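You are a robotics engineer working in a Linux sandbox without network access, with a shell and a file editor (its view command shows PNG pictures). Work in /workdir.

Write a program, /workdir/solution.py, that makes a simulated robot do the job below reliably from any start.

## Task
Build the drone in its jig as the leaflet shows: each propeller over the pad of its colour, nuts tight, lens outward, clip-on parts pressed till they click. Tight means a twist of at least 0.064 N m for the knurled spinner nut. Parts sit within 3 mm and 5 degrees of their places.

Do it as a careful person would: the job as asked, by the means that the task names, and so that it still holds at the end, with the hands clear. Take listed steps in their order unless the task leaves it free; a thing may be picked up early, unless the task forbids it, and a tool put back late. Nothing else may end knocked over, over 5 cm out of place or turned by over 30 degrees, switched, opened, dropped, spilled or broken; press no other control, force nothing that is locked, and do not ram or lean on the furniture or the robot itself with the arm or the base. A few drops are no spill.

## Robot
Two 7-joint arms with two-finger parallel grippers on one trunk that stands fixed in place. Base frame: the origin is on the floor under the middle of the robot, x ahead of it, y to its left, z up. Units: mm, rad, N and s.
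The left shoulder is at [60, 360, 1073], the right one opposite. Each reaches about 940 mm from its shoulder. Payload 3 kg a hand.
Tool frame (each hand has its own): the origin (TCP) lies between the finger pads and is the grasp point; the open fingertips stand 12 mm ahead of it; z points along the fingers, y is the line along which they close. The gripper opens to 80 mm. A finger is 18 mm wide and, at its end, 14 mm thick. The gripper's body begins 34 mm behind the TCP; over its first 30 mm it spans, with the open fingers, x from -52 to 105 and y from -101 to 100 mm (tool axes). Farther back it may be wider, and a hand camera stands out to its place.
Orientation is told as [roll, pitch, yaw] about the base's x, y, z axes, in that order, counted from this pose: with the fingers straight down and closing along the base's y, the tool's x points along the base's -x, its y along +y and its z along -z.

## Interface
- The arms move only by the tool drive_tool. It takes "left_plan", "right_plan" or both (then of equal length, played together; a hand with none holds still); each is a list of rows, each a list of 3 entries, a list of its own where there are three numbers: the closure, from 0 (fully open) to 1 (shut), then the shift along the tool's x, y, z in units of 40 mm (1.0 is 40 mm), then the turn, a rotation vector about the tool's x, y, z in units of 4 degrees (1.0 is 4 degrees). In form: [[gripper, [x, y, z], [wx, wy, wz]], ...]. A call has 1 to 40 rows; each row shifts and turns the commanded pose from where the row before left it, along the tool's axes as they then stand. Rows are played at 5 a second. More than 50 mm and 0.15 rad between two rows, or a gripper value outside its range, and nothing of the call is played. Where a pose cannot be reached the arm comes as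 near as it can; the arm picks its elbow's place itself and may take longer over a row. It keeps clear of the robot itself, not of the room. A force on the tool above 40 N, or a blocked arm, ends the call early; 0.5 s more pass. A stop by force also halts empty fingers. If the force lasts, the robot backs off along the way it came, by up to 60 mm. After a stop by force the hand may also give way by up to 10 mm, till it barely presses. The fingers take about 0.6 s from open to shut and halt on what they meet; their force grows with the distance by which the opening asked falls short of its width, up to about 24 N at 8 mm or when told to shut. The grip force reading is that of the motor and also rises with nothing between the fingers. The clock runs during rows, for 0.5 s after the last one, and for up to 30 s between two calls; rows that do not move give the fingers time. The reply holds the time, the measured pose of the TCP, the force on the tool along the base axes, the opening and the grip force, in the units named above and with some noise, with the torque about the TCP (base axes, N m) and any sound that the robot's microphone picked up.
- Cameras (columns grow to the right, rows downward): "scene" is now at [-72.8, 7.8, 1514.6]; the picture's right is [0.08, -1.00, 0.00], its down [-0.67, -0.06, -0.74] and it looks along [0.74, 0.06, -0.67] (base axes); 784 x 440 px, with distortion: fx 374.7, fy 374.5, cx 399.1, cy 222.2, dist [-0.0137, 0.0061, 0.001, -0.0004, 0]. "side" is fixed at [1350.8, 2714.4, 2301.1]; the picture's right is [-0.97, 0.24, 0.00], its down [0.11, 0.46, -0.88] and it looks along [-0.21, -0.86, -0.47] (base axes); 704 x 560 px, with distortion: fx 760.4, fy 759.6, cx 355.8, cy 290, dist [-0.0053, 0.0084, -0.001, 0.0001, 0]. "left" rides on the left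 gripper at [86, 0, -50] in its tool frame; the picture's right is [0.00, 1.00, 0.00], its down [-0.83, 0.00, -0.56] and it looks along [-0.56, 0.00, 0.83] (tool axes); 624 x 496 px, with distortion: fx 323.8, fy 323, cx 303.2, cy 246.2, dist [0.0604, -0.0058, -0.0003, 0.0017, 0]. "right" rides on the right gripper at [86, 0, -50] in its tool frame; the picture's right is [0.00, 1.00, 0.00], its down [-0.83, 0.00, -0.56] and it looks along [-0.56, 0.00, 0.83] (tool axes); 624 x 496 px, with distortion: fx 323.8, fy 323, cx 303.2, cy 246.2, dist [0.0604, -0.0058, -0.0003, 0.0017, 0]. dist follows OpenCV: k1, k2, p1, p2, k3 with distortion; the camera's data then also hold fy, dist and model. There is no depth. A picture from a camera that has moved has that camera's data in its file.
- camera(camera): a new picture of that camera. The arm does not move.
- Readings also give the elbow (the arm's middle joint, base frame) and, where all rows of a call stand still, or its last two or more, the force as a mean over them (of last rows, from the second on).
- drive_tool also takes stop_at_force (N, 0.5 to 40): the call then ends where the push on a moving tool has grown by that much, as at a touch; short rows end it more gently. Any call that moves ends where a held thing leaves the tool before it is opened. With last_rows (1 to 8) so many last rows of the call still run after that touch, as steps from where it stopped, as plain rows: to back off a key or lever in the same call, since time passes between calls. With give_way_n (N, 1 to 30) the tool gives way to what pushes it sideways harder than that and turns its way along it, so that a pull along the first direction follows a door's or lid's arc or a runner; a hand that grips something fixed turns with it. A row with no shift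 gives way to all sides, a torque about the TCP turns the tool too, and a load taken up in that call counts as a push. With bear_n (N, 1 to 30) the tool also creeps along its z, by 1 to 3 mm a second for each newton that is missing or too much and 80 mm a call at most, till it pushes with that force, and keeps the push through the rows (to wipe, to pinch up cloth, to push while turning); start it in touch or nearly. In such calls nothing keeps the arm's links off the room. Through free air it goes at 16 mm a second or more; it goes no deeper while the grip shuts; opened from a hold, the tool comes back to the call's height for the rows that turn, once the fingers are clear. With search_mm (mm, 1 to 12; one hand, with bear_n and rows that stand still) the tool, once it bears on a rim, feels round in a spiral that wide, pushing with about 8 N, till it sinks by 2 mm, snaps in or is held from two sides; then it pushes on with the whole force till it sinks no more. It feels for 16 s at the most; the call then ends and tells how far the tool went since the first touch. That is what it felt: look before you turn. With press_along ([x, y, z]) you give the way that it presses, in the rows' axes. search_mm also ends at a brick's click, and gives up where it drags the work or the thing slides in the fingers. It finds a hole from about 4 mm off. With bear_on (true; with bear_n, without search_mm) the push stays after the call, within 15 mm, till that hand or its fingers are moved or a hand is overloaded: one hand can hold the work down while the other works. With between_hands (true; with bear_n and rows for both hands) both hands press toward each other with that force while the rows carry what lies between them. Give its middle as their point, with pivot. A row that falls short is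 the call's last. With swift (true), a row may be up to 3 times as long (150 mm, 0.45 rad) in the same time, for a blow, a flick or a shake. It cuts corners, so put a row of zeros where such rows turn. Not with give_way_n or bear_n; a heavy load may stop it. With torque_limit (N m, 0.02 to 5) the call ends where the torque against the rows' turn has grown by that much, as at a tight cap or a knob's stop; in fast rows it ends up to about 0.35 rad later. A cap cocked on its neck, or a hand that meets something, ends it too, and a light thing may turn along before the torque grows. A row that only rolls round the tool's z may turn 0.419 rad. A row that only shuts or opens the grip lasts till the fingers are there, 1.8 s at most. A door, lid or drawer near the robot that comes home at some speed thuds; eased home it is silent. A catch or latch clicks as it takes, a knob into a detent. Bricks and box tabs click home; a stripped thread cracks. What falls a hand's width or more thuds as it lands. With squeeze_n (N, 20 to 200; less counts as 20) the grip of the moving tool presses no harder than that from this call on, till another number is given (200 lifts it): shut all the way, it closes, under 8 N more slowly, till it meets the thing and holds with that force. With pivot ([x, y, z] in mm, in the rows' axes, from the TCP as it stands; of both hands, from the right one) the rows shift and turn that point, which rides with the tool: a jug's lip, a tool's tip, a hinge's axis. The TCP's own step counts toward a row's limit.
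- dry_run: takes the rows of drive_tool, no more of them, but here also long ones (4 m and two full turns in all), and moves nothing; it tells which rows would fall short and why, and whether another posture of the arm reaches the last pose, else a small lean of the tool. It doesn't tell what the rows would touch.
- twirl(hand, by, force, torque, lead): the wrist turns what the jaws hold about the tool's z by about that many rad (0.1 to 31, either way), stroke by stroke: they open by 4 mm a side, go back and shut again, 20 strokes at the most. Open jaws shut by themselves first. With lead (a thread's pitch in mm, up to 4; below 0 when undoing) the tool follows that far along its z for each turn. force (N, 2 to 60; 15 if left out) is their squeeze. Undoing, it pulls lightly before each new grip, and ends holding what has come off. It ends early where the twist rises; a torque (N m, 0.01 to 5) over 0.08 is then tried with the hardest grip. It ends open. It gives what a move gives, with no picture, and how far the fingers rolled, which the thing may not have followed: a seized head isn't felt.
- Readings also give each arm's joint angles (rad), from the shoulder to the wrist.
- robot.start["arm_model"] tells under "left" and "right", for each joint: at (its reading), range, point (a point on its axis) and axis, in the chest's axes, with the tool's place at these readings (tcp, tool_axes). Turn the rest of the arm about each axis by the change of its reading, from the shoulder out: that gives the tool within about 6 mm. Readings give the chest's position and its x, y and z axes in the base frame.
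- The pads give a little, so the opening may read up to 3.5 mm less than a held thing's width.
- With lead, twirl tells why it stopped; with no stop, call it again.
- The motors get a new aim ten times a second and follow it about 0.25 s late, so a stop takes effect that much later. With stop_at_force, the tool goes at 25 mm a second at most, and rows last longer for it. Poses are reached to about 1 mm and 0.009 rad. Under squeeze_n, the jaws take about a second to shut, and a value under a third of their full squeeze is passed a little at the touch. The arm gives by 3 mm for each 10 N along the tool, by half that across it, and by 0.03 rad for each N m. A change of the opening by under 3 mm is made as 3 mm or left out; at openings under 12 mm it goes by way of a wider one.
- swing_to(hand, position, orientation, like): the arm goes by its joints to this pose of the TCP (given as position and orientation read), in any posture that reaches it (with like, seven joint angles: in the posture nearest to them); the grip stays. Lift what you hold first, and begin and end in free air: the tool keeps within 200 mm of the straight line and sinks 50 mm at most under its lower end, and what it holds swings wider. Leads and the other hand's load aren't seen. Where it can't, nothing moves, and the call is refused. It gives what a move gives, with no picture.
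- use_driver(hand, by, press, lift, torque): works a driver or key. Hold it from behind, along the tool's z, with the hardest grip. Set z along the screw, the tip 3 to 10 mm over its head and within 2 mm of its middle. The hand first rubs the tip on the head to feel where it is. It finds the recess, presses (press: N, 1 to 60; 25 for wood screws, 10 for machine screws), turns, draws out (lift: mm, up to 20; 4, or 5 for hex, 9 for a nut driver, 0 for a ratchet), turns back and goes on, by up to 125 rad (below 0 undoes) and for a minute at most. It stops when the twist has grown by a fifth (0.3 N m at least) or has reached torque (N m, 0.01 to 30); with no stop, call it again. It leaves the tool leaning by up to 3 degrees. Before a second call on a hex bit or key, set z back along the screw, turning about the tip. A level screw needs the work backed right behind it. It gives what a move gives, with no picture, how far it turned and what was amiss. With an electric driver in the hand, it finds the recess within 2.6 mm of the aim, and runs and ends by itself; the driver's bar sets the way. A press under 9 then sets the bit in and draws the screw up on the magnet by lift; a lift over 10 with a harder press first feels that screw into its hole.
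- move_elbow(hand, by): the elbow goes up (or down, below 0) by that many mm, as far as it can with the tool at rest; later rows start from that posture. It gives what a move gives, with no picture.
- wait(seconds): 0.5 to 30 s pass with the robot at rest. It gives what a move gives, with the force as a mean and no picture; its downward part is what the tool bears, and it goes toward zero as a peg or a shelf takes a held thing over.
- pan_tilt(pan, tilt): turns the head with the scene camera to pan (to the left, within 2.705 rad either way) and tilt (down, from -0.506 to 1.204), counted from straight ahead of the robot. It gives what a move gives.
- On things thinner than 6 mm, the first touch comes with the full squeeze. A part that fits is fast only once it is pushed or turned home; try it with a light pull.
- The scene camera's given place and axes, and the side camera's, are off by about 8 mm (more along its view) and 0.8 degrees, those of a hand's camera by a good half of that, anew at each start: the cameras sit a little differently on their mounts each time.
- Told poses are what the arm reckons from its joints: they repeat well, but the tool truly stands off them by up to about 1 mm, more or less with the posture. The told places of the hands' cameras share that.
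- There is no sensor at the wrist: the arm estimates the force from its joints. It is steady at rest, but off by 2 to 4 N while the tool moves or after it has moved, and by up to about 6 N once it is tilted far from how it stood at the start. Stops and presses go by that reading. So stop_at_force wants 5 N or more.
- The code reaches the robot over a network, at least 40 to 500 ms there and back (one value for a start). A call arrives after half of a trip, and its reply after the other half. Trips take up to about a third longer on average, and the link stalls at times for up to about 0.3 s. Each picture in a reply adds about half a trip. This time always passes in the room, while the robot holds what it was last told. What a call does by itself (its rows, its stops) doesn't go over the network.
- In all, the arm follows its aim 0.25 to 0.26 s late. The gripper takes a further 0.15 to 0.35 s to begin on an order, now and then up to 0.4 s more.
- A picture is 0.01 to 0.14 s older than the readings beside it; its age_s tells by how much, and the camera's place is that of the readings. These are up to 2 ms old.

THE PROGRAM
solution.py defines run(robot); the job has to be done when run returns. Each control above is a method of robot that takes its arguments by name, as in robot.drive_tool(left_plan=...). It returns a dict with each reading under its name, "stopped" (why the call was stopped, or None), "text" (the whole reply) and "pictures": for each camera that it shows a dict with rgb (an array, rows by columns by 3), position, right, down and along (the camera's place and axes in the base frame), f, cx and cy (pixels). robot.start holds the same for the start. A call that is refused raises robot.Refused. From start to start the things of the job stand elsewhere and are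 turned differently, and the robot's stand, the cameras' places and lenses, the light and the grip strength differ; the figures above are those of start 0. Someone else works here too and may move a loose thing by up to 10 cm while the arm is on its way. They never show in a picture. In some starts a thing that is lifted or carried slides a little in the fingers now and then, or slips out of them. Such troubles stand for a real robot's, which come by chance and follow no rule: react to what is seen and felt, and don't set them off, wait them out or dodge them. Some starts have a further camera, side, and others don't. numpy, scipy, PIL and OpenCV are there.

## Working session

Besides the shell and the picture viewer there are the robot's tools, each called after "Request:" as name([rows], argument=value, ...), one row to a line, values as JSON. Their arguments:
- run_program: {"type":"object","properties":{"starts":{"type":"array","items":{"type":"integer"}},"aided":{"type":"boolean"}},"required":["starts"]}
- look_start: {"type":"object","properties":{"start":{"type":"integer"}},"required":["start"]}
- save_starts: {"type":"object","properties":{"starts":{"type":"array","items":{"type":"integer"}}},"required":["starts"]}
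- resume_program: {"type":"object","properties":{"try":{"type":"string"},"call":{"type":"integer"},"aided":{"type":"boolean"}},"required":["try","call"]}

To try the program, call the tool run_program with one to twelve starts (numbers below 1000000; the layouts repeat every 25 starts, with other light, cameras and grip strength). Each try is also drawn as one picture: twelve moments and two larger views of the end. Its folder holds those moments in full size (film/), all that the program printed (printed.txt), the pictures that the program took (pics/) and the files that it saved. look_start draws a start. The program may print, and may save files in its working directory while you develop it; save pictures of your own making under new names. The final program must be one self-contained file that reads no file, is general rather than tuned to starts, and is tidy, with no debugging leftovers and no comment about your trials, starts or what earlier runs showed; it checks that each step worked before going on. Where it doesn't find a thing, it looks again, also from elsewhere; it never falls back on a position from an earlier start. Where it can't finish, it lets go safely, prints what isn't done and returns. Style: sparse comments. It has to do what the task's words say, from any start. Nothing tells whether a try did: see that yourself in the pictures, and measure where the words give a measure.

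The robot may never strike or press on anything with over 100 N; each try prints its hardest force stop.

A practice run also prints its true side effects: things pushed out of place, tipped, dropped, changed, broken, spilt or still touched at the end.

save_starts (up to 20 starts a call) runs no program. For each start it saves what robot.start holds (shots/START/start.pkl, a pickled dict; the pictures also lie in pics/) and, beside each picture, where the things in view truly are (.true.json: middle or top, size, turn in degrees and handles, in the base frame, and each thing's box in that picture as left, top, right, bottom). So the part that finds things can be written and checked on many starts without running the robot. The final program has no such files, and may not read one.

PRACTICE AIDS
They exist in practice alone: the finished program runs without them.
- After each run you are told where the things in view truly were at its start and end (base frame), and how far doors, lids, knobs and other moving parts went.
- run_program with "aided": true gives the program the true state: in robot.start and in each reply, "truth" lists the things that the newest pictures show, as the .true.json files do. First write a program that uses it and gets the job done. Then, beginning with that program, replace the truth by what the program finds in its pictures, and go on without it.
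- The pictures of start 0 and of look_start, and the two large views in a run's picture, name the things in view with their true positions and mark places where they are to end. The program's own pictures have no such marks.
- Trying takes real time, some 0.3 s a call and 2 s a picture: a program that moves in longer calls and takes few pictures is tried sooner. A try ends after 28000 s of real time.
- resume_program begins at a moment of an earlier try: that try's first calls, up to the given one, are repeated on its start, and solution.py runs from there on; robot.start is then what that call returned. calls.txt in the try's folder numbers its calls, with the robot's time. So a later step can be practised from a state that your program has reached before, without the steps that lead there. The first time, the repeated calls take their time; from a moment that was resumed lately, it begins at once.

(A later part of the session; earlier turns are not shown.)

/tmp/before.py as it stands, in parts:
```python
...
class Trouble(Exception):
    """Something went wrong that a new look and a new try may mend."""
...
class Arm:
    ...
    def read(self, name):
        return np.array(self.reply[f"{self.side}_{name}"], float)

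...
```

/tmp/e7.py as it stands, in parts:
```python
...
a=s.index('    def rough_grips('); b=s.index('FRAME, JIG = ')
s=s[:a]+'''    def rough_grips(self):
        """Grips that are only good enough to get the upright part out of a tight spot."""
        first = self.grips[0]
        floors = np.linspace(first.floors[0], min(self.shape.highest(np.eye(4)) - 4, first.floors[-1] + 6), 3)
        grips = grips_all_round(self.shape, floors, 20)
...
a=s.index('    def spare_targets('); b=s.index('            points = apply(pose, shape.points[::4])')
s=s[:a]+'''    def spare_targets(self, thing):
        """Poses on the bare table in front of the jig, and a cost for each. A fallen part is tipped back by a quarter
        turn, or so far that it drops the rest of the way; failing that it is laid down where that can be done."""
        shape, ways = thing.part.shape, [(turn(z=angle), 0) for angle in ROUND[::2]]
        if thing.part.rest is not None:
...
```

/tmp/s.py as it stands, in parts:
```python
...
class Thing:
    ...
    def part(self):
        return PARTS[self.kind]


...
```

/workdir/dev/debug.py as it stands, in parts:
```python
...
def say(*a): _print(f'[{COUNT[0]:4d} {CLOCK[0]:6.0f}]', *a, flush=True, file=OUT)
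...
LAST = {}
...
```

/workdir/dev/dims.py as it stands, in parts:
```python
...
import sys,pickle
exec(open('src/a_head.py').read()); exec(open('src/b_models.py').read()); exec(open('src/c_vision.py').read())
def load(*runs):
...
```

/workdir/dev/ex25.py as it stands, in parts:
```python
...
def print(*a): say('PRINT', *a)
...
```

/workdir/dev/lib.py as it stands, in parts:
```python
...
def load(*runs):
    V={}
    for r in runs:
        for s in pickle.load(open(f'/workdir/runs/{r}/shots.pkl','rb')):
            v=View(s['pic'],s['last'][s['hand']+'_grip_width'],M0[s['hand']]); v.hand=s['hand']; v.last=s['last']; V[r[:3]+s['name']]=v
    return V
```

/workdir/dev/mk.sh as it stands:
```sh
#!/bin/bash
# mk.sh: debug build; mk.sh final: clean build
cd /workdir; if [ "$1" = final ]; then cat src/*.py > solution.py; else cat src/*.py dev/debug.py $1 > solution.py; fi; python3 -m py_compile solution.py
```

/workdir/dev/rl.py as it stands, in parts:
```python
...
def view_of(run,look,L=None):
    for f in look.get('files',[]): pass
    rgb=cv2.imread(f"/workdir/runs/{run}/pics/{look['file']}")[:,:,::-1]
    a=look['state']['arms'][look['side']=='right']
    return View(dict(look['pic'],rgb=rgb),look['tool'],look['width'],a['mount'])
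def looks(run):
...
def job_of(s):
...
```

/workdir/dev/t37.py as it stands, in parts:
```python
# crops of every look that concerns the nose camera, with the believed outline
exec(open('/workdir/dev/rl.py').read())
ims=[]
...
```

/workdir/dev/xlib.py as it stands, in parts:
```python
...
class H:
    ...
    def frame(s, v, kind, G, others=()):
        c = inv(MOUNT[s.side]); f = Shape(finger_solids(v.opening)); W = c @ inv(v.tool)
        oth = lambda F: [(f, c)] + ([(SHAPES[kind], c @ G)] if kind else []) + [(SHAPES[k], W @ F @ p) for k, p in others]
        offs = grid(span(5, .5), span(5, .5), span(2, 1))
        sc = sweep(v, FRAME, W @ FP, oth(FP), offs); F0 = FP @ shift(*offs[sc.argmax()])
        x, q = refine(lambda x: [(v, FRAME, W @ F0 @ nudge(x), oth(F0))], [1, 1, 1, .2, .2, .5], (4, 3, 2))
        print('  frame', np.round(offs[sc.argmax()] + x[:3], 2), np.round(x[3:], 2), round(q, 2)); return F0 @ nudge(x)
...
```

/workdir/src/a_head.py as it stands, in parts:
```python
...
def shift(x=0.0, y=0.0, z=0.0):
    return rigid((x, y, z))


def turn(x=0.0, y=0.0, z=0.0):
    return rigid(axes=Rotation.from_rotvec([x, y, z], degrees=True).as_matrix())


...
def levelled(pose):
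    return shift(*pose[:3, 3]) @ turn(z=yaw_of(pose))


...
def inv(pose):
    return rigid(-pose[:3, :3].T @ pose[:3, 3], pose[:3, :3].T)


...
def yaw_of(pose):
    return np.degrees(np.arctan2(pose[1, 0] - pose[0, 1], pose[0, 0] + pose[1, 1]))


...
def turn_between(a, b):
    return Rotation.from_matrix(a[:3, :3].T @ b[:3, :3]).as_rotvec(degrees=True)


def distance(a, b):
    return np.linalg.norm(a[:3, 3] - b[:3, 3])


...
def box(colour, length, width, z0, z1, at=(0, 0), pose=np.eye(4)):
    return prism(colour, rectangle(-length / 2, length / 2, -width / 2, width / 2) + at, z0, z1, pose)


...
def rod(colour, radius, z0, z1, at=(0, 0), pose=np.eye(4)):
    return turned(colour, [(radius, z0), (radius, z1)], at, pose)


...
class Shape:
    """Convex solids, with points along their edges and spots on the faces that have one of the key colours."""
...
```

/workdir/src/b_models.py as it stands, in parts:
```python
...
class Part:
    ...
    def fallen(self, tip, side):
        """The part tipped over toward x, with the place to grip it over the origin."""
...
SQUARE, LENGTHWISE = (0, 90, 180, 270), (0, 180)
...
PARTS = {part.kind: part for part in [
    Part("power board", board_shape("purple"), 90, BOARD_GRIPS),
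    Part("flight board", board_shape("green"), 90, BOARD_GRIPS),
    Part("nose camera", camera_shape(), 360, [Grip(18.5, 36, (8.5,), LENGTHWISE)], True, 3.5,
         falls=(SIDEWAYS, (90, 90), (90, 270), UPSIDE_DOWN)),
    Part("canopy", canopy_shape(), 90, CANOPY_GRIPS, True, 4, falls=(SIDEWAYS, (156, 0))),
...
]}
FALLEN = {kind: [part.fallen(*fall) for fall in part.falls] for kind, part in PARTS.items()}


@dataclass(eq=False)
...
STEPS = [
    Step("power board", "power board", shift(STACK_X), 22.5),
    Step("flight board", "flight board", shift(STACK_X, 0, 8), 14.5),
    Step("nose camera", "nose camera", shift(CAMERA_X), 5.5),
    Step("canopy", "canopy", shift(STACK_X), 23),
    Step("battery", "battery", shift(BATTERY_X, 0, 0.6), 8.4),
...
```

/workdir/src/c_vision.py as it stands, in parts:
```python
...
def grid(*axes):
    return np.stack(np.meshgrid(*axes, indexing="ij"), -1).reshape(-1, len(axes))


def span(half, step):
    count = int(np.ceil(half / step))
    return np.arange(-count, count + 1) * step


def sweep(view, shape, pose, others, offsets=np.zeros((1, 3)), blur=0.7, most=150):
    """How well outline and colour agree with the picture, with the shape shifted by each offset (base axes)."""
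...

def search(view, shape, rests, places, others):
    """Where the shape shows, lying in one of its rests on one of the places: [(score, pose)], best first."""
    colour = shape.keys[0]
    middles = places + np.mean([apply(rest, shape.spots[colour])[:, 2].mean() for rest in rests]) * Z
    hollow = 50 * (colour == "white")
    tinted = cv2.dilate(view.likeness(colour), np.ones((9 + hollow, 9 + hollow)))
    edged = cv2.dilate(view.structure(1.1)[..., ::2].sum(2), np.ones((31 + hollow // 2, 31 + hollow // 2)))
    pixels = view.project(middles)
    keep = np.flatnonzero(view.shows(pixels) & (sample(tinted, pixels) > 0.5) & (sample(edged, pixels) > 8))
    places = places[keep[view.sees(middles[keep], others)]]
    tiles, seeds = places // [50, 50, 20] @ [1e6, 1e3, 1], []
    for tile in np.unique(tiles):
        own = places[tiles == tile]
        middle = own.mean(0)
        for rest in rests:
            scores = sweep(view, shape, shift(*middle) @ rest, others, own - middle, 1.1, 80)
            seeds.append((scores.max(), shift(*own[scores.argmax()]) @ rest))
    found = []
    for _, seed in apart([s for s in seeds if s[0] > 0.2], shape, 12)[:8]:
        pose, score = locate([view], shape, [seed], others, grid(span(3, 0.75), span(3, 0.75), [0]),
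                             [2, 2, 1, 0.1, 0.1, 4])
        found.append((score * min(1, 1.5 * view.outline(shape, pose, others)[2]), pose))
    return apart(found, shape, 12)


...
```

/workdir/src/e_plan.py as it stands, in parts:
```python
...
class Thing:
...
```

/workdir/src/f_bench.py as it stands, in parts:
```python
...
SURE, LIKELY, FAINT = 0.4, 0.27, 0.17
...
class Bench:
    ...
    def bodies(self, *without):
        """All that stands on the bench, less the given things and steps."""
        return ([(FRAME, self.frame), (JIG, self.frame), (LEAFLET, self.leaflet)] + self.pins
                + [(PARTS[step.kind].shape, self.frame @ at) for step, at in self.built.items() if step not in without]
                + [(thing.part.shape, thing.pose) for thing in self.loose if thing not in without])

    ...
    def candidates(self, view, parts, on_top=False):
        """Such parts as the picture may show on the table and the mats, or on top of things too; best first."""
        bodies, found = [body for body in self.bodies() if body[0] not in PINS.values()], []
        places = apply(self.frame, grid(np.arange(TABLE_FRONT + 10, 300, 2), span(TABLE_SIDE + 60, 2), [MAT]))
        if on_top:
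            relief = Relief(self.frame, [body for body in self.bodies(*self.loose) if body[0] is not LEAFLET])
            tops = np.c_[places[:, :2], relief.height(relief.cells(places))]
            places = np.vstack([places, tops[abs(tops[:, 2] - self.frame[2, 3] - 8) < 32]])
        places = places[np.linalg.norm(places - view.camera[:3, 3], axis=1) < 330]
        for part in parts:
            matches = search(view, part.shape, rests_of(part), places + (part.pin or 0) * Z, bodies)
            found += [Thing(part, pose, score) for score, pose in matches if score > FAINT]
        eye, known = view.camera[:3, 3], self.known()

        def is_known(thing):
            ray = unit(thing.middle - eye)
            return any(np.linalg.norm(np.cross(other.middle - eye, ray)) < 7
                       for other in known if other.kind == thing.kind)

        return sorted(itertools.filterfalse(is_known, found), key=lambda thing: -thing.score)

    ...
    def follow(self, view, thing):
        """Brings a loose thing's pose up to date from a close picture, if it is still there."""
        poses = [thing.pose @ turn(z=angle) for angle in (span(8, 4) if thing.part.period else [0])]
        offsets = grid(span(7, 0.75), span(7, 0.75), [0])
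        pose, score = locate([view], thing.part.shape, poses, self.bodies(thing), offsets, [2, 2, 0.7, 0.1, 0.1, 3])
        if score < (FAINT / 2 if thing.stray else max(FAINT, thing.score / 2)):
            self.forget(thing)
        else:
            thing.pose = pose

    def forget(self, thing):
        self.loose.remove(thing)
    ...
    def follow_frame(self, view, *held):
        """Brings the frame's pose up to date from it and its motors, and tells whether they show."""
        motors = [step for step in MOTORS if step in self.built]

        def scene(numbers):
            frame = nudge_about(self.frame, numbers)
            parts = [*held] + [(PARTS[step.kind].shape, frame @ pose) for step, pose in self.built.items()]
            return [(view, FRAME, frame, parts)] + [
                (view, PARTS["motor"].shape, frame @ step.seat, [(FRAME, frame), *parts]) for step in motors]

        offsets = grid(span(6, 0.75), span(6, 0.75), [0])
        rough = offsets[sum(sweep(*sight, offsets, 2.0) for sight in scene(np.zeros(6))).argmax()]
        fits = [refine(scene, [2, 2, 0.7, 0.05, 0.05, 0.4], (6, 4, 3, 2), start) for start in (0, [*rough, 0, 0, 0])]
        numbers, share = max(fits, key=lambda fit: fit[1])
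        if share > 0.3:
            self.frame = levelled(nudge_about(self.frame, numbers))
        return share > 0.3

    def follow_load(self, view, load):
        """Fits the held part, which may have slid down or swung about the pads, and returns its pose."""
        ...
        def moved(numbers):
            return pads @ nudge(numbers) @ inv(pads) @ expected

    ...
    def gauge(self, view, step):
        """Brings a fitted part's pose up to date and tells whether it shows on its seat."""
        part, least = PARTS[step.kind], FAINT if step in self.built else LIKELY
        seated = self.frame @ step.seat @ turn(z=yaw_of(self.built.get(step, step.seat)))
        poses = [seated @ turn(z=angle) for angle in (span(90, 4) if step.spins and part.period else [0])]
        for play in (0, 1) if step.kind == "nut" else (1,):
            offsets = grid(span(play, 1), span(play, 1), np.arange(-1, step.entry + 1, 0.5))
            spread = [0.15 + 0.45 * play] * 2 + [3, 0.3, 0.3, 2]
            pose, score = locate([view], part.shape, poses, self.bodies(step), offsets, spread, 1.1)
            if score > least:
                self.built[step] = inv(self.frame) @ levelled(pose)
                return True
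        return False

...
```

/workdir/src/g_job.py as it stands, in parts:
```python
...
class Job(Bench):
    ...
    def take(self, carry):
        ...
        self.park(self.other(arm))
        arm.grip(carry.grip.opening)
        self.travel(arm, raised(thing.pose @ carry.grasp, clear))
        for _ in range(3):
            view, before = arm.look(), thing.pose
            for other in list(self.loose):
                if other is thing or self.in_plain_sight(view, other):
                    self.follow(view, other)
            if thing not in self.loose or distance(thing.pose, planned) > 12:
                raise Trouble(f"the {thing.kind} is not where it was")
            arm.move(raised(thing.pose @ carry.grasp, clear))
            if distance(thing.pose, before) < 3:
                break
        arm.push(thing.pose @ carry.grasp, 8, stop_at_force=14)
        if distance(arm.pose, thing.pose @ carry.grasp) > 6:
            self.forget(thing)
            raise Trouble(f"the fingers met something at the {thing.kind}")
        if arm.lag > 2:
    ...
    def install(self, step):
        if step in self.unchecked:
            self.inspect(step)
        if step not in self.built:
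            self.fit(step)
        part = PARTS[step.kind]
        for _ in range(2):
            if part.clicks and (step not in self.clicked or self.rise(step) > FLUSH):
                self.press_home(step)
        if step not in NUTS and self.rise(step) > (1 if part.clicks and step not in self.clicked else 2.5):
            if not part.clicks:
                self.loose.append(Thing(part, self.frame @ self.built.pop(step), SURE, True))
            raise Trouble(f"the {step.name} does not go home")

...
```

```bash
cd /workdir && cp old/src_032/*.py src/ && cat > dev/t38.py <<'EOF'
# quarter-turn scores of the nose camera in every look that concerns it
exec(open('/workdir/dev/rl.py').read())
ahead = shift(z=13.4) @ turn(y=-90)
cube=box("blue", 18.4, 18.4, 0, 20.5)
A=Shape([cube, rod("black", 5.8, 9.2, 18.5, pose=ahead)],"black")
B=Shape([cube, rod("black", 5.8, 9.2, 18.1, pose=ahead), rod("glass", 4.2, 18.1, 18.5, pose=ahead)],"black")
def sc(v,S,P,o): return np.array([sweep(v,S,P@turn(z=a),o,grid(span(1.5,.75),span(1.5,.75),[0])).max() for a in SQUARE])
for run in sys.argv[1:]:
    for l in looks(run):
        s=l['state']
        if s['frame'] is None: continue
        j=job_of(s); a=j.arms[l['side']=='right']; P=None
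        if a.load and a.load.thing.kind=='nose camera': v=view_of(run,l); P=j.follow_load(v,a.load); o=j.bodies()
        elif l['why']=='take':
            t=[t for t in j.loose if t.kind=='nose camera' and distance(t.pose,l['tool'])<75 and t.part.rest is None]
            if t: v=view_of(run,l); o=j.bodies(t[0]); j.follow(v,t[0]); P=t[0].pose
        elif l['why']=='confirm' and list(s['built'])[-1]=='nose camera':
            v=view_of(run,l); j.follow_frame(v); j.gauge(v,STEPS[2]); P=j.frame@j.built[STEPS[2]]; o=j.bodies(STEPS[2])
        elif l['why']=='look_at' and not s['built'] and not s['pins'] and l['side']=='right' and l['call']>22:
            j.loose=[t for t in j.loose if t.kind!='nose camera']; v=view_of(run,l); c=j.candidates(v,[PARTS['nose camera']])
            if c: P=c[0].pose; o=j.bodies()
        if P is None: continue
        print(run[-3:],l['why'][:7].ljust(7),l['call'],int(yaw_of(P)),sc(v,A,P,o),sc(v,B,P,o),flush=True)
EOF
export OMP_NUM_THREADS=1; (python3 dev/t38.py 033_start116 029_start10{0..5} > /tmp/a.txt &  python3 dev/t38.py 029_start10{6..9} 029_start11{0,1} > /tmp/b.txt; wait); cat /tmp/a.txt /tmp/b.txt
```

```text
116 look_at 27 -87 [0.09 0.49 0.1  0.14] [0.08 0.46 0.09 0.08]
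116 take    65 -86 [0.12 0.64 0.12 0.13] [0.12 0.63 0.07 0.12]
116 take    75 2 [0.62 0.11 0.14 0.1 ] [0.64 0.1  0.08 0.09]
116 sight_l 81 0 [0.58 0.6  0.08 0.6 ] [0.61 0.6  0.06 0.6 ]
116 confirm 93 0 [0.59 0.29 0.16 0.29] [0.59 0.26 0.06 0.24]
100 look_at 27 5 [0.46 0.1  0.16 0.08] [0.46 0.1  0.07 0.07]
100 look_at 29 -169 [0.13 0.09 0.47 0.1 ] [0.08 0.08 0.39 0.09]
100 take    65 6 [0.69 0.11 0.13 0.11] [0.7  0.1  0.07 0.1 ]
100 sight_l 71 0 [0.64 0.68 0.09 0.68] [0.61 0.68 0.07 0.68]
100 confirm 84 0 [0.61 0.33 0.2  0.35] [0.61 0.26 0.07 0.32]
101 look_at 27 0 [0.58 0.13 0.25 0.11] [0.61 0.11 0.09 0.11]
101 look_at 29 0 [0.61 0.11 0.14 0.09] [0.54 0.1  0.09 0.08]
101 take    65 -1 [0.7  0.12 0.16 0.11] [0.75 0.11 0.08 0.1 ]
101 sight_l 71 0 [0.66 0.68 0.08 0.68] [0.68 0.68 0.07 0.68]
101 confirm 84 0 [0.69 0.29 0.15 0.31] [0.69 0.28 0.06 0.29]
102 look_at 23 0 [0.51 0.11 0.16 0.09] [0.49 0.11 0.08 0.09]
102 take    65 -1 [0.62 0.11 0.14 0.11] [0.66 0.1  0.07 0.1 ]
102 sight_l 71 0 [0.59 0.67 0.08 0.67] [0.67 0.67 0.07 0.67]
102 confirm 84 0 [0.58 0.27 0.15 0.28] [0.62 0.25 0.06 0.23]
103 look_at 27 -2 [0.41 0.1  0.17 0.09] [0.45 0.1  0.08 0.09]
103 take    65 -4 [0.68 0.11 0.16 0.11] [0.67 0.1  0.07 0.1 ]
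103 sight_l 71 0 [0.63 0.61 0.08 0.61] [0.58 0.61 0.06 0.61]
103 confirm 84 0 [0.59 0.34 0.19 0.32] [0.61 0.28 0.08 0.29]
104 look_at 27 0 [0.51 0.12 0.13 0.12] [0.41 0.12 0.08 0.12]
104 take    65 0 [0.68 0.12 0.15 0.12] [0.71 0.11 0.08 0.11]
104 sight_l 71 0 [0.71 0.7  0.09 0.7 ] [0.66 0.7  0.07 0.7 ]
104 confirm 84 0 [0.63 0.31 0.2  0.32] [0.67 0.24 0.08 0.29]
105 look_at 27 -2 [0.26 0.1  0.14 0.08] [0.39 0.1  0.07 0.07]
105 take    69 -6 [0.64 0.11 0.12 0.1 ] [0.66 0.1  0.07 0.1 ]
105 sight_l 75 0 [0.5  0.6  0.08 0.59] [0.58 0.59 0.06 0.6 ]
105 confirm 88 0 [0.57 0.32 0.19 0.28] [0.53 0.25 0.08 0.25]
106 look_at 27 0 [0.57 0.12 0.13 0.1 ] [0.58 0.11 0.1  0.09]
106 take    73 0 [0.68 0.11 0.17 0.11] [0.74 0.1  0.08 0.1 ]
106 sight_l 79 0 [0.64 0.65 0.09 0.65] [0.63 0.65 0.07 0.65]
106 confirm 91 0 [0.67 0.29 0.19 0.3 ] [0.63 0.28 0.06 0.27]
107 look_at 27 2 [0.54 0.11 0.12 0.1 ] [0.5  0.11 0.09 0.09]
107 take    65 2 [0.66 0.12 0.12 0.12] [0.72 0.11 0.08 0.11]
107 sight_l 71 0 [0.62 0.64 0.09 0.64] [0.57 0.64 0.07 0.64]
107 confirm 84 0 [0.67 0.27 0.17 0.31] [0.67 0.26 0.07 0.28]
108 look_at 27 2 [0.43 0.1  0.15 0.09] [0.49 0.1  0.07 0.09]
108 take    65 3 [0.64 0.1  0.17 0.1 ] [0.6  0.09 0.07 0.09]
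108 sight_l 71 0 [0.52 0.09 0.08 0.14] [0.58 0.18 0.05 0.08]
108 confirm 83 0 [0.57 0.28 0.18 0.28] [0.64 0.21 0.08 0.25]
109 look_at 27 -4 [0.55 0.11 0.2  0.09] [0.55 0.11 0.08 0.09]
109 look_at 29 -1 [0.27 0.08 0.13 0.07] [0.25 0.08 0.06 0.06]
109 take    65 -7 [0.73 0.11 0.18 0.11] [0.73 0.11 0.08 0.1 ]
109 sight_l 71 0 [0.71 0.68 0.09 0.68] [0.71 0.68 0.07 0.68]
109 confirm 85 0 [0.66 0.36 0.19 0.34] [0.67 0.28 0.08 0.3 ]
110 look_at 27 -1 [0.46 0.12 0.18 0.11] [0.54 0.12 0.08 0.11]
110 take    65 -2 [0.65 0.12 0.15 0.11] [0.64 0.1  0.08 0.11]
110 sight_l 71 0 [0.62 0.59 0.08 0.59] [0.56 0.59 0.06 0.59]
110 confirm 83 0 [0.65 0.36 0.17 0.28] [0.64 0.3  0.06 0.25]
111 look_at 27 2 [0.53 0.1  0.11 0.08] [0.54 0.1  0.06 0.07]
111 look_at 29 1 [0.43 0.11 0.11 0.09] [0.38 0.11 0.08 0.08]
111 take    65 2 [0.64 0.11 0.11 0.11] [0.58 0.1  0.07 0.1 ]
111 sight_l 71 0 [0.69 0.66 0.08 0.66] [0.63 0.66 0.07 0.66]
111 confirm 85 0 [0.56 0.32 0.18 0.25] [0.52 0.25 0.06 0.21]
```

```bash
cd /workdir && python3 - <<'EOF'
import re
def sub(f,a,b,n=1):
    s=open(f).read(); assert s.count(a)==n,(f,a,s.count(a)); open(f,'w').write(s.replace(a,b))
sub('src/b_models.py','''FALLEN = {kind: [part.fallen(*fall) for fall in part.falls] for kind, part in PARTS.items()}
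''','''FALLEN = {kind: [part.fallen(*fall) for fall in part.falls] for kind, part in PARTS.items()}
CAMERA_BY_LENS = Shape(PARTS["nose camera"].shape.made_of, "black")
''')
sub('src/c_vision.py','''def search(view, shape, rests, places, others):''','''def faced(view, part, pose, others, angles=SQUARE):
    """The part's pose, but the nose camera's is turned if its black lens then fits the picture far better."""
    if part is not PARTS["nose camera"]:
        return pose
    offsets = grid(span(1.5, 0.75), span(1.5, 0.75), [0])
    scores = [sweep(view, CAMERA_BY_LENS, pose @ turn(z=angle), others, offsets).max() for angle in angles]
    return pose @ turn(z=angles[np.argmax(scores)]) if max(scores) > 1.5 * scores[0] else pose


def search(view, shape, rests, places, others):''')
sub('src/f_bench.py','''            found += [Thing(part, pose, score) for score, pose in matches if score > FAINT]''',
'''            found += [Thing(part, faced(view, part, pose, bodies), score) for score, pose in matches if score > FAINT]''')
sub('src/f_bench.py','''        else:
            thing.pose = pose
''','''        else:
            thing.pose = faced(view, thing.part, pose, self.bodies(thing))
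''')
sub('src/f_bench.py','''        if share > 0.3:
            load.hold = inv(moved(numbers)) @ view.tool
''','''        if share > 0.3:
            pose = faced(view, load.thing.part, moved(numbers), others, LENGTHWISE)
            load.gripped, load.hold = inv(pose) @ moved(numbers) @ load.gripped, inv(pose) @ view.tool
''')
sub('src/f_bench.py','''                self.built[step] = inv(self.frame) @ levelled(pose)
''','''                self.built[step] = inv(self.frame) @ levelled(faced(view, part, pose, self.bodies(step)))
''')
sub('src/g_job.py','''            if thing not in self.loose or distance(thing.pose, planned) > 12:
                raise Trouble(f"the {thing.kind} is not where it was")''','''            turned_round = np.linalg.norm(turn_between(thing.pose, planned)) > 45
            if thing not in self.loose or distance(thing.pose, planned) > 12 or turned_round:
                raise Trouble(f"the {thing.kind} does not stand as it seemed")''')
sub('src/g_job.py','''        part = PARTS[step.kind]
        for _ in range(2):
''','''        if step.kind == "nose camera" and abs(yaw_of(self.built[step])) > 45:
            self.unchecked.add(step)
            raise Trouble("the lens does not face outward")
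        part = PARTS[step.kind]
        for _ in range(2):
''')
EOF
grep -n "def turned\|turned\b" src/*.py | head -20; grep -n "gripped" src/*.py; sed -n '/def gauge/,/return False/p' src/f_bench.py
```

```text
src/a_head.py:51:    """The pose shifted along, and turned in place about, the base's axes."""
src/a_head.py:110:def turned(colour, profile, at=(0, 0), pose=np.eye(4)):
src/a_head.py:118:    return turned(colour, [(radius, z0), (radius, z1)], at, pose)
src/b_models.py:30:                   turned("steel", [(2.4, 0.2), (2.4, 33.6), (1.5, 36.2)], (x, y)),
src/b_models.py:79:    cone = turned("steel", [(7.75, 12.1), (6.85, 15), (5.1, 18), (2.1, 21)])
src/c_vision.py:182:    """The part's pose, but the nose camera's is turned if its black lens then fits the picture far better."""
src/d_arm.py:151:        """Swings the shoulder back where it has turned over and left the elbow hanging."""
src/e_plan.py:142:    """The carry after the blade between the pads has turned flat against them, and its propeller with it."""
src/g_job.py:328:        rise, turned = read_rise(), 0
src/g_job.py:333:                press = 0.7 * (turned < 360 and rise > 3)
src/g_job.py:337:                rise, turned = rise - NUT_LEAD * stroke / 360, turned + stroke
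src/g_job.py:343:            if turned > needed and rise < 1.2 and before - rise < 0.35:
src/g_job.py:345:            if turned > 360 * MOST_TURNS:
src/e_plan.py:130:    """The tool in the thing's axes: grasp as it lies, gripped once the fingers have shut, hold as last seen."""
src/e_plan.py:136:    gripped: np.ndarray = None
src/e_plan.py:149:    return replace(carry, thing=tipped, gripped=hold, hold=hold)
src/f_bench.py:248:        shape, others, expected = load.thing.part.shape, self.bodies(), view.tool @ inv(load.gripped)
src/f_bench.py:268:            load.gripped, load.hold = inv(pose) @ moved(numbers) @ load.gripped, inv(pose) @ view.tool
    def gauge(self, view, step):
        """Brings a fitted part's pose up to date and tells whether it shows on its seat."""
        part, least = PARTS[step.kind], FAINT if step in self.built else LIKELY
        seated = self.frame @ step.seat @ turn(z=yaw_of(self.built.get(step, step.seat)))
        poses = [seated @ turn(z=angle) for angle in (span(90, 4) if step.spins and part.period else [0])]
        for play in (0, 1) if step.kind == "nut" else (1,):
            offsets = grid(span(play, 1), span(play, 1), np.arange(-1, step.entry + 1, 0.5))
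            spread = [0.15 + 0.45 * play] * 2 + [3, 0.3, 0.3, 2]
            pose, score = locate([view], part.shape, poses, self.bodies(step), offsets, spread, 1.1)
            if score > least:
                self.built[step] = inv(self.frame) @ levelled(faced(view, part, pose, self.bodies(step)))
                return True
        return False
```

```bash
cd /workdir && cat > dev/t39.py <<'EOF'
# each look at the nose camera with every assumed facing: the yaw that comes out
exec(open('/workdir/dev/rl.py').read())
for run in sys.argv[1:]:
    out=[]
    for l in looks(run):
        s=l['state']
        if s['frame'] is None: continue
        r=[]
        for q in SQUARE:
            j=job_of(s); a=j.arms[l['side']=='right']
            if a.load and a.load.thing.kind=='nose camera':
                if q%180: continue
                a.load.gripped=turn(z=q)@a.load.gripped; a.load.hold=turn(z=q)@a.load.hold
                v=view_of(run,l); j.follow_load(v,a.load); r.append(yaw_of(j.follow_load(v,a.load)))
            elif l['why']=='take':
                t=[t for t in j.loose if t.kind=='nose camera' and distance(t.pose,l['tool'])<75 and t.part.rest is None]
                if t: t=t[0]; t.pose=t.pose@turn(z=q); j.follow(view_of(run,l),t); r.append(yaw_of(t.pose) if t in j.loose else 999)
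            elif l['why']=='confirm' and list(s['built'])[-1]=='nose camera':
                v=view_of(run,l); j.follow_frame(v); j.built[STEPS[2]]=j.built[STEPS[2]]@turn(z=q); r.append(yaw_of(j.built[STEPS[2]]) if j.gauge(v,STEPS[2]) else 999)
            elif not q and l['why']=='look_at' and not s['built'] and not s['pins'] and l['side']=='right' and l['call']>22:
                j.loose=[t for t in j.loose if t.kind!='nose camera']; r+=[yaw_of(c.pose) for c in j.candidates(view_of(run,l),[PARTS['nose camera']])[:1]]
        if r: out.append(l['why'][:4]+str([int(x) for x in r]))
    print(run[-3:],*out,flush=True)
EOF
export OMP_NUM_THREADS=1; (python3 dev/t39.py 033_start116 029_start10{0..5} > /tmp/a.txt 2>&1 &  python3 dev/t39.py 029_start10{6..9} 029_start11{0,1} > /tmp/b.txt 2>&1; wait); cat /tmp/a.txt /tmp/b.txt
```

```text
116 look[2] take[3, 3, 3, 3] take[2, 2, 2, 2] sigh[0, 0] conf[0, 0, 0, 0]
100 look[5] look[10] take[6, 7, 7, 8] sigh[0, 0] conf[0, 0, 0, 0]
101 look[0] look[0] take[-1, -1, -1, -1] sigh[0, 0] conf[0, 0, 0, 0]
102 look[0] take[-1, -1, -1, -1] sigh[0, 0] conf[0, 0, 0, 0]
103 look[-2] take[-4, -3, 999, -3] sigh[0, 0] conf[0, 0, 0, 0]
104 look[0] take[0, 0, 0, 0] sigh[0, 0] conf[0, 0, 0, 0]
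105 look[-2] take[-6, -6, -6, -6] sigh[0, 0] conf[0, 0, 0, 0]
106 look[0] take[0, -1, 0, 0] sigh[0, 0] conf[0, 0, 0, 0]
107 look[2] take[2, 1, 4, 1] sigh[0, 0] conf[0, 0, 0, 0]
108 look[2] take[3, 3, 3, 3] sigh[0, 0] conf[0, 0, 0, 0]
109 look[-4] look[-1] take[-7, -7, -7, -7] sigh[0, 0] conf[0, 0, 0, 0]
110 look[-1] take[-2, -2, 999, -2] sigh[0, 0] conf[0, 0, 0, 0]
111 look[2] look[1] take[2, 0, 2, 0] sigh[0, 0] conf[0, 0, 0, 0]
```

```bash
cd /workdir && cat > dev/ex26.py <<'EOF'

STOP_AFTER="install canopy"
_stock = Job.take_stock
def take_stock(j):
    _stock(j)
    for t in j.loose:
        if t.kind == 'nose camera': say('  facing', yaw_of(t.pose)); t.pose = t.pose @ turn(z=180)
Job.take_stock = take_stock
if BLIND:
    _faced = faced
    def faced(view, part, pose, others, angles=SQUARE):
        if angles is SQUARE and JOB[0].pins and not LAST.get('held'): return pose
        if angles is not SQUARE and part.kind == 'nose camera': LAST['held'] = True
        return _faced(view, part, pose, others, angles)
EOF
(echo; echo "BLIND=False"; cat dev/ex26.py) > /tmp/ex.py; dev/mk.sh /tmp/ex.py; export OMP_NUM_THREADS=1; timeout 560 python3 dev/mock.py 3 2>&1 | tail -5
```

```text
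nose camera 0 nose camera True None
canopy 0 canopy True None
battery 0 battery True None
antenna 0 antenna True None
puck 0 puck True None
```

Request:
run_program(starts=[116,103])

```text
start 116: the program ran to its end; ended at 189 s after 101 calls; force stops 0; side effects: none; picture: runs/034_start116/film.png
truly, at the start (base frame, mm): motor middle [611.0, -119.0, 757.0], turned -87.0 degrees; propeller middle [637.0, 379.0, 760.0], turned -101.0 degrees; motor middle [615.0, -184.0, 757.0], turned -87.0 degrees; propeller middle [706.0, 366.0, 760.0], turned -101.0 degrees; motor middle [676.0, -115.0, 757.0], turned -87.0 degrees; propeller middle [775.0, 352.0, 760.0], turned -101.0 degrees; motor middle [680.0, -180.0, 757.0], turned -87.0 degrees; propeller middle [843.0, 339.0, 760.0], turned -101.0 degrees; power board middle [751.0, -111.0, 752.0], turned -87.0 degrees; flight board middle [756.0, -186.0, 752.0], turned -87.0 degrees; knurled spinner nut middle [618.0, 279.0, 758.0], turned -101.0 degrees; knurled spinner nut middle [686.0, 266.0, 758.0], turned -101.0 degrees; knurled spinner nut middle [755.0, 252.0, 758.0], turned -101.0 degrees; knurled spinner nut middle [824.0, 239.0, 758.0], turned -101.0 degrees; nose camera middle [620.0, -254.0, 758.0], turned -87.0 degrees; canopy middle [836.0, -109.0, 767.0], turned -87.0 degrees
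truly, at the end (base frame, mm): motor middle [611.0, -119.0, 757.0], turned -87.0 degrees; propeller middle [637.0, 379.0, 760.0], turned -101.0 degrees; motor middle [615.0, -184.0, 757.0], turned -87.0 degrees; propeller middle [706.0, 366.0, 760.0], turned -101.0 degrees; motor middle [676.0, -115.0, 757.0], turned -87.0 degrees; propeller middle [775.0, 352.0, 760.0], turned -101.0 degrees; motor middle [680.0, -180.0, 757.0], turned -87.0 degrees; propeller middle [843.0, 339.0, 760.0], turned -101.0 degrees; power board middle [754.0, 63.0, 786.0], turned -90.0 degrees; flight board middle [753.0, 63.0, 794.0], turned -90.0 degrees; knurled spinner nut middle [618.0, 279.0, 758.0], turned -101.0 degrees; knurled spinner nut middle [686.0, 266.0, 758.0], turned -101.0 degrees; knurled spinner nut middle [755.0, 252.0, 758.0], turned -101.0 degrees; knurled spinner nut middle [824.0, 239.0, 758.0], turned -101.0 degrees; nose camera middle [699.0, 62.0, 793.0], turned -90.0 degrees; canopy middle [836.0, -109.0, 767.0], turned -87.0 degrees
[54] the right arm was stopped: stopped in row 7 (right hand): the held thing left the tool; the commanded pose is now the measured one.
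[79] the nose camera does not stand as it seemed.

start 103: the program ran to its end; ended at 163 s after 88 calls; force stops 0; side effects: none; picture: runs/034_start103/film.png
truly, at the start (base frame, mm): motor middle [657.0, -111.0, 757.0], turned -94.0 degrees; propeller middle [639.0, 359.0, 760.0], turned -81.0 degrees; motor middle [652.0, -176.0, 757.0], turned -94.0 degrees; propeller middle [708.0, 370.0, 760.0], turned -81.0 degrees; motor middle [722.0, -116.0, 757.0], turned -94.0 degrees; propeller middle [777.0, 381.0, 760.0], turned -81.0 degrees; motor middle [717.0, -180.0, 757.0], turned -94.0 degrees; propeller middle [846.0, 392.0, 760.0], turned -81.0 degrees; power board middle [796.0, -121.0, 752.0], turned -94.0 degrees; flight board middle [791.0, -196.0, 752.0], turned -94.0 degrees; knurled spinner nut middle [655.0, 258.0, 758.0], turned -81.0 degrees; knurled spinner nut middle [724.0, 269.0, 758.0], turned -81.0 degrees; knurled spinner nut middle [793.0, 280.0, 758.0], turned -81.0 degrees; knurled spinner nut middle [863.0, 291.0, 758.0], turned -81.0 degrees; nose camera middle [647.0, -245.0, 758.0], turned -94.0 degrees; canopy middle [881.0, -130.0, 767.0], turned -94.0 degrees
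truly, at the end (base frame, mm): motor middle [657.0, -111.0, 757.0], turned -94.0 degrees; propeller middle [639.0, 359.0, 760.0], turned -81.0 degrees; motor middle [652.0, -176.0, 757.0], turned -94.0 degrees; propeller middle [708.0, 370.0, 760.0], turned -81.0 degrees; motor middle [722.0, -116.0, 757.0], turned -94.0 degrees; propeller middle [777.0, 381.0, 760.0], turned -81.0 degrees; motor middle [717.0, -180.0, 757.0], turned -94.0 degrees; propeller middle [846.0, 392.0, 760.0], turned -81.0 degrees; power board middle [755.0, 62.0, 786.0], turned -90.0 degrees; flight board middle [754.0, 62.0, 794.0], turned -90.0 degrees; knurled spinner nut middle [655.0, 258.0, 758.0], turned -81.0 degrees; knurled spinner nut middle [724.0, 269.0, 758.0], turned -81.0 degrees; knurled spinner nut middle [793.0, 280.0, 758.0], turned -81.0 degrees; knurled spinner nut middle [863.0, 291.0, 758.0], turned -81.0 degrees; nose camera middle [699.0, 63.0, 793.0], turned -90.0 degrees; canopy middle [881.0, -130.0, 767.0], turned -94.0 degrees
[65] the nose camera does not stand as it seemed.
```

```bash
cd /workdir && (echo; echo "BLIND=True"; cat dev/ex26.py) > /tmp/ex.py; dev/mk.sh /tmp/ex.py; grep -A22 "install nose" runs/034_start116/log.txt | cut -c1-170
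```

```text
[  76    148] == install nose camera real 143 cpu 29
[  76    148]  take nose camera right cost 7.9 w18.5 [ 624.66 -254.35  748.42] az-165 t0 W496 b26 r-4 s0 -> az-0 t0 W685 b56 r-147 s0
[  79    157]   follow nose camera [ 624.66 -254.35  748.42] [  0.12   1.36   0.02   0.     0.   -10.65] 0.26 
[  79    157] PRINT the nose camera does not stand as it seemed.
[  79    157]  RECOVER [('left', array([609.8, 510.3, 945.2]), 80.1, array([-0.15,  0.22, -0.12,  2.13,  0.03,  0.79, -2.91])), ('right', array([ 625.9, -255.4,  796.8]),
[  80    159]  take nose camera right cost 6.9 w18.5 [ 624.78 -252.99  748.44] az4 t0 W496 b26 r-174 s0 -> az-0 t0 W685 b56 r-147 s0
[  83    166]   follow nose camera [ 624.78 -252.99  748.44] [-0.04 -0.55 -0.05 -0.   -0.   -0.95] 0.64 
[  87    172]   took w 18.0 grip 35.9
[  89    176]   load [ 0.88 -0.08 -3.2  -0.   -1.03 -0.07] [0.45, 0.76]
[  89    176]   frame [768.98  62.52 781.94] -0.11 [0.67, 0.67]
[  89    176]   sight [ 1.32  0.18 15.23  0.12 -1.03 -0.27] F [-1.  -1.1  2.1] w 18.0
[  92    180]   lower True off [0.48 0.56 1.94] F [-0.4 -1.5  3.8]
[  97    184]     ! drive_tool None snap
[  98    186]   press True 807.9/6 807.9/8 807.8/11 807.8/13 806.7/17 806.8/1
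[ 101    188]   frame [769.21  62.88 781.64] -0.12 [0.69, 0.69]
[ 101    188]   gauge nose camera [0.08 0.05 0.64 0.   0.   0.23] 0.53
[ 101    188] end real 180 cpu 30
```

Request:
run_program(starts=[107])

```text
start 107: the program ran to its end; ended at 166 s after 86 calls; force stops 0; side effects: none; picture: runs/035_start107/film.png
truly, at the start (base frame, mm): motor middle [610.0, -148.0, 757.0], turned -88.0 degrees; propeller middle [643.0, 334.0, 760.0], turned -87.0 degrees; motor middle [613.0, -213.0, 757.0], turned -88.0 degrees; propeller middle [712.0, 337.0, 760.0], turned -87.0 degrees; motor middle [675.0, -145.0, 757.0], turned -88.0 degrees; propeller middle [782.0, 340.0, 760.0], turned -87.0 degrees; motor middle [678.0, -210.0, 757.0], turned -88.0 degrees; propeller middle [852.0, 343.0, 760.0], turned -87.0 degrees; power board middle [750.0, -142.0, 752.0], turned -88.0 degrees; flight board middle [753.0, -217.0, 752.0], turned -88.0 degrees; knurled spinner nut middle [647.0, 232.0, 758.0], turned -87.0 degrees; knurled spinner nut middle [717.0, 235.0, 758.0], turned -87.0 degrees; knurled spinner nut middle [787.0, 238.0, 758.0], turned -87.0 degrees; knurled spinner nut middle [857.0, 241.0, 758.0], turned -87.0 degrees; nose camera middle [616.0, -283.0, 758.0], turned -88.0 degrees; canopy middle [835.0, -141.0, 767.0], turned -88.0 degrees
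truly, at the end (base frame, mm): motor middle [610.0, -148.0, 757.0], turned -88.0 degrees; propeller middle [643.0, 334.0, 760.0], turned -87.0 degrees; motor middle [613.0, -213.0, 757.0], turned -88.0 degrees; propeller middle [712.0, 337.0, 760.0], turned -87.0 degrees; motor middle [675.0, -145.0, 757.0], turned -88.0 degrees; propeller middle [782.0, 340.0, 760.0], turned -87.0 degrees; propeller middle [852.0, 343.0, 760.0], turned -87.0 degrees; power board middle [754.0, 63.0, 786.0], turned -90.0 degrees; flight board middle [754.0, 63.0, 794.0], turned -90.0 degrees; knurled spinner nut middle [647.0, 232.0, 758.0], turned -87.0 degrees; knurled spinner nut middle [717.0, 235.0, 758.0], turned -87.0 degrees; knurled spinner nut middle [787.0, 238.0, 758.0], turned -87.0 degrees; knurled spinner nut middle [857.0, 241.0, 758.0], turned -87.0 degrees; nose camera middle [699.0, 63.0, 793.0], turned -90.0 degrees; canopy middle [835.0, -141.0, 767.0], turned -88.0 degrees; flight battery middle [838.0, -218.0, 762.0], turned -88.0 degrees
```

```bash
cd /workdir && grep -A22 "install nose" runs/035_start107/log.txt | cut -c1-170; dev/mk.sh final; awk 'length>120' solution.py | wc -l; wc -l solution.py; grep -n "print(\|open(\|pickle\|truth" solution.py; cp -r src old/src_036
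```

```text
[  62    124] == install nose camera real 117 cpu 23
[  62    124]  take nose camera right cost 8.0 w18.5 [ 620.33 -282.64  748.47] az-178 t0 W487 b25 r6 s0 -> az-0 t0 W685 b56 r-147 s0
[  65    133]   follow nose camera [ 620.33 -282.64  748.47] [-0.61  0.18  0.28  0.   -0.    0.02] 0.38 
[  69    139]   took w 18.4 grip 33.7
[  71    146]   load [-0.44 -0.1   0.43 -0.01 -0.58 -0.1 ] [0.77, 0.81]
[  71    146]   frame [770.04  61.72 782.67] -0.06 [0.78, 0.78]
[  71    146]   sight [  1.    -0.71  17.25  -1.35   0.2  179.9 ] F [-0.2  0.3 -0.3] w 18.4
[  73    153]   load [0.24 0.04 0.61 0.02 1.09 0.09] [0.74, 0.76]
[  73    153]   frame [769.42  62.01 782.21] -0.1 [0.79, 0.79]
[  73    153]   sight [ 0.81 -0.13 16.94 -0.2   0.51  0.43] F [-0.2  0.5  0.7] w 18.4
[  76    156]   lower True off [0.5  0.4  1.51] F [-1.  -1.1  2. ]
[  82    162]     ! drive_tool None snap
[  83    164]   press True 803.8/6 803.8/10 803.7/12 803.6/15 803.6/16 802.9/18 802.9/-0
[  86    166]   frame [769.67  62.33 782.31] -0.09 [0.78, 0.78]
[  86    166]   gauge nose camera [-0.06 -0.    0.99  0.    0.    0.56] 0.55
[  86    166] end real 160 cpu 24
0
1879 solution.py
1857:                print(f"{trouble}.")
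1872:        print("The drone is built.")
1874:        print("Not done:", ", ".join(f"{action.__name__} {step.name}" for action, step in to_do))
```

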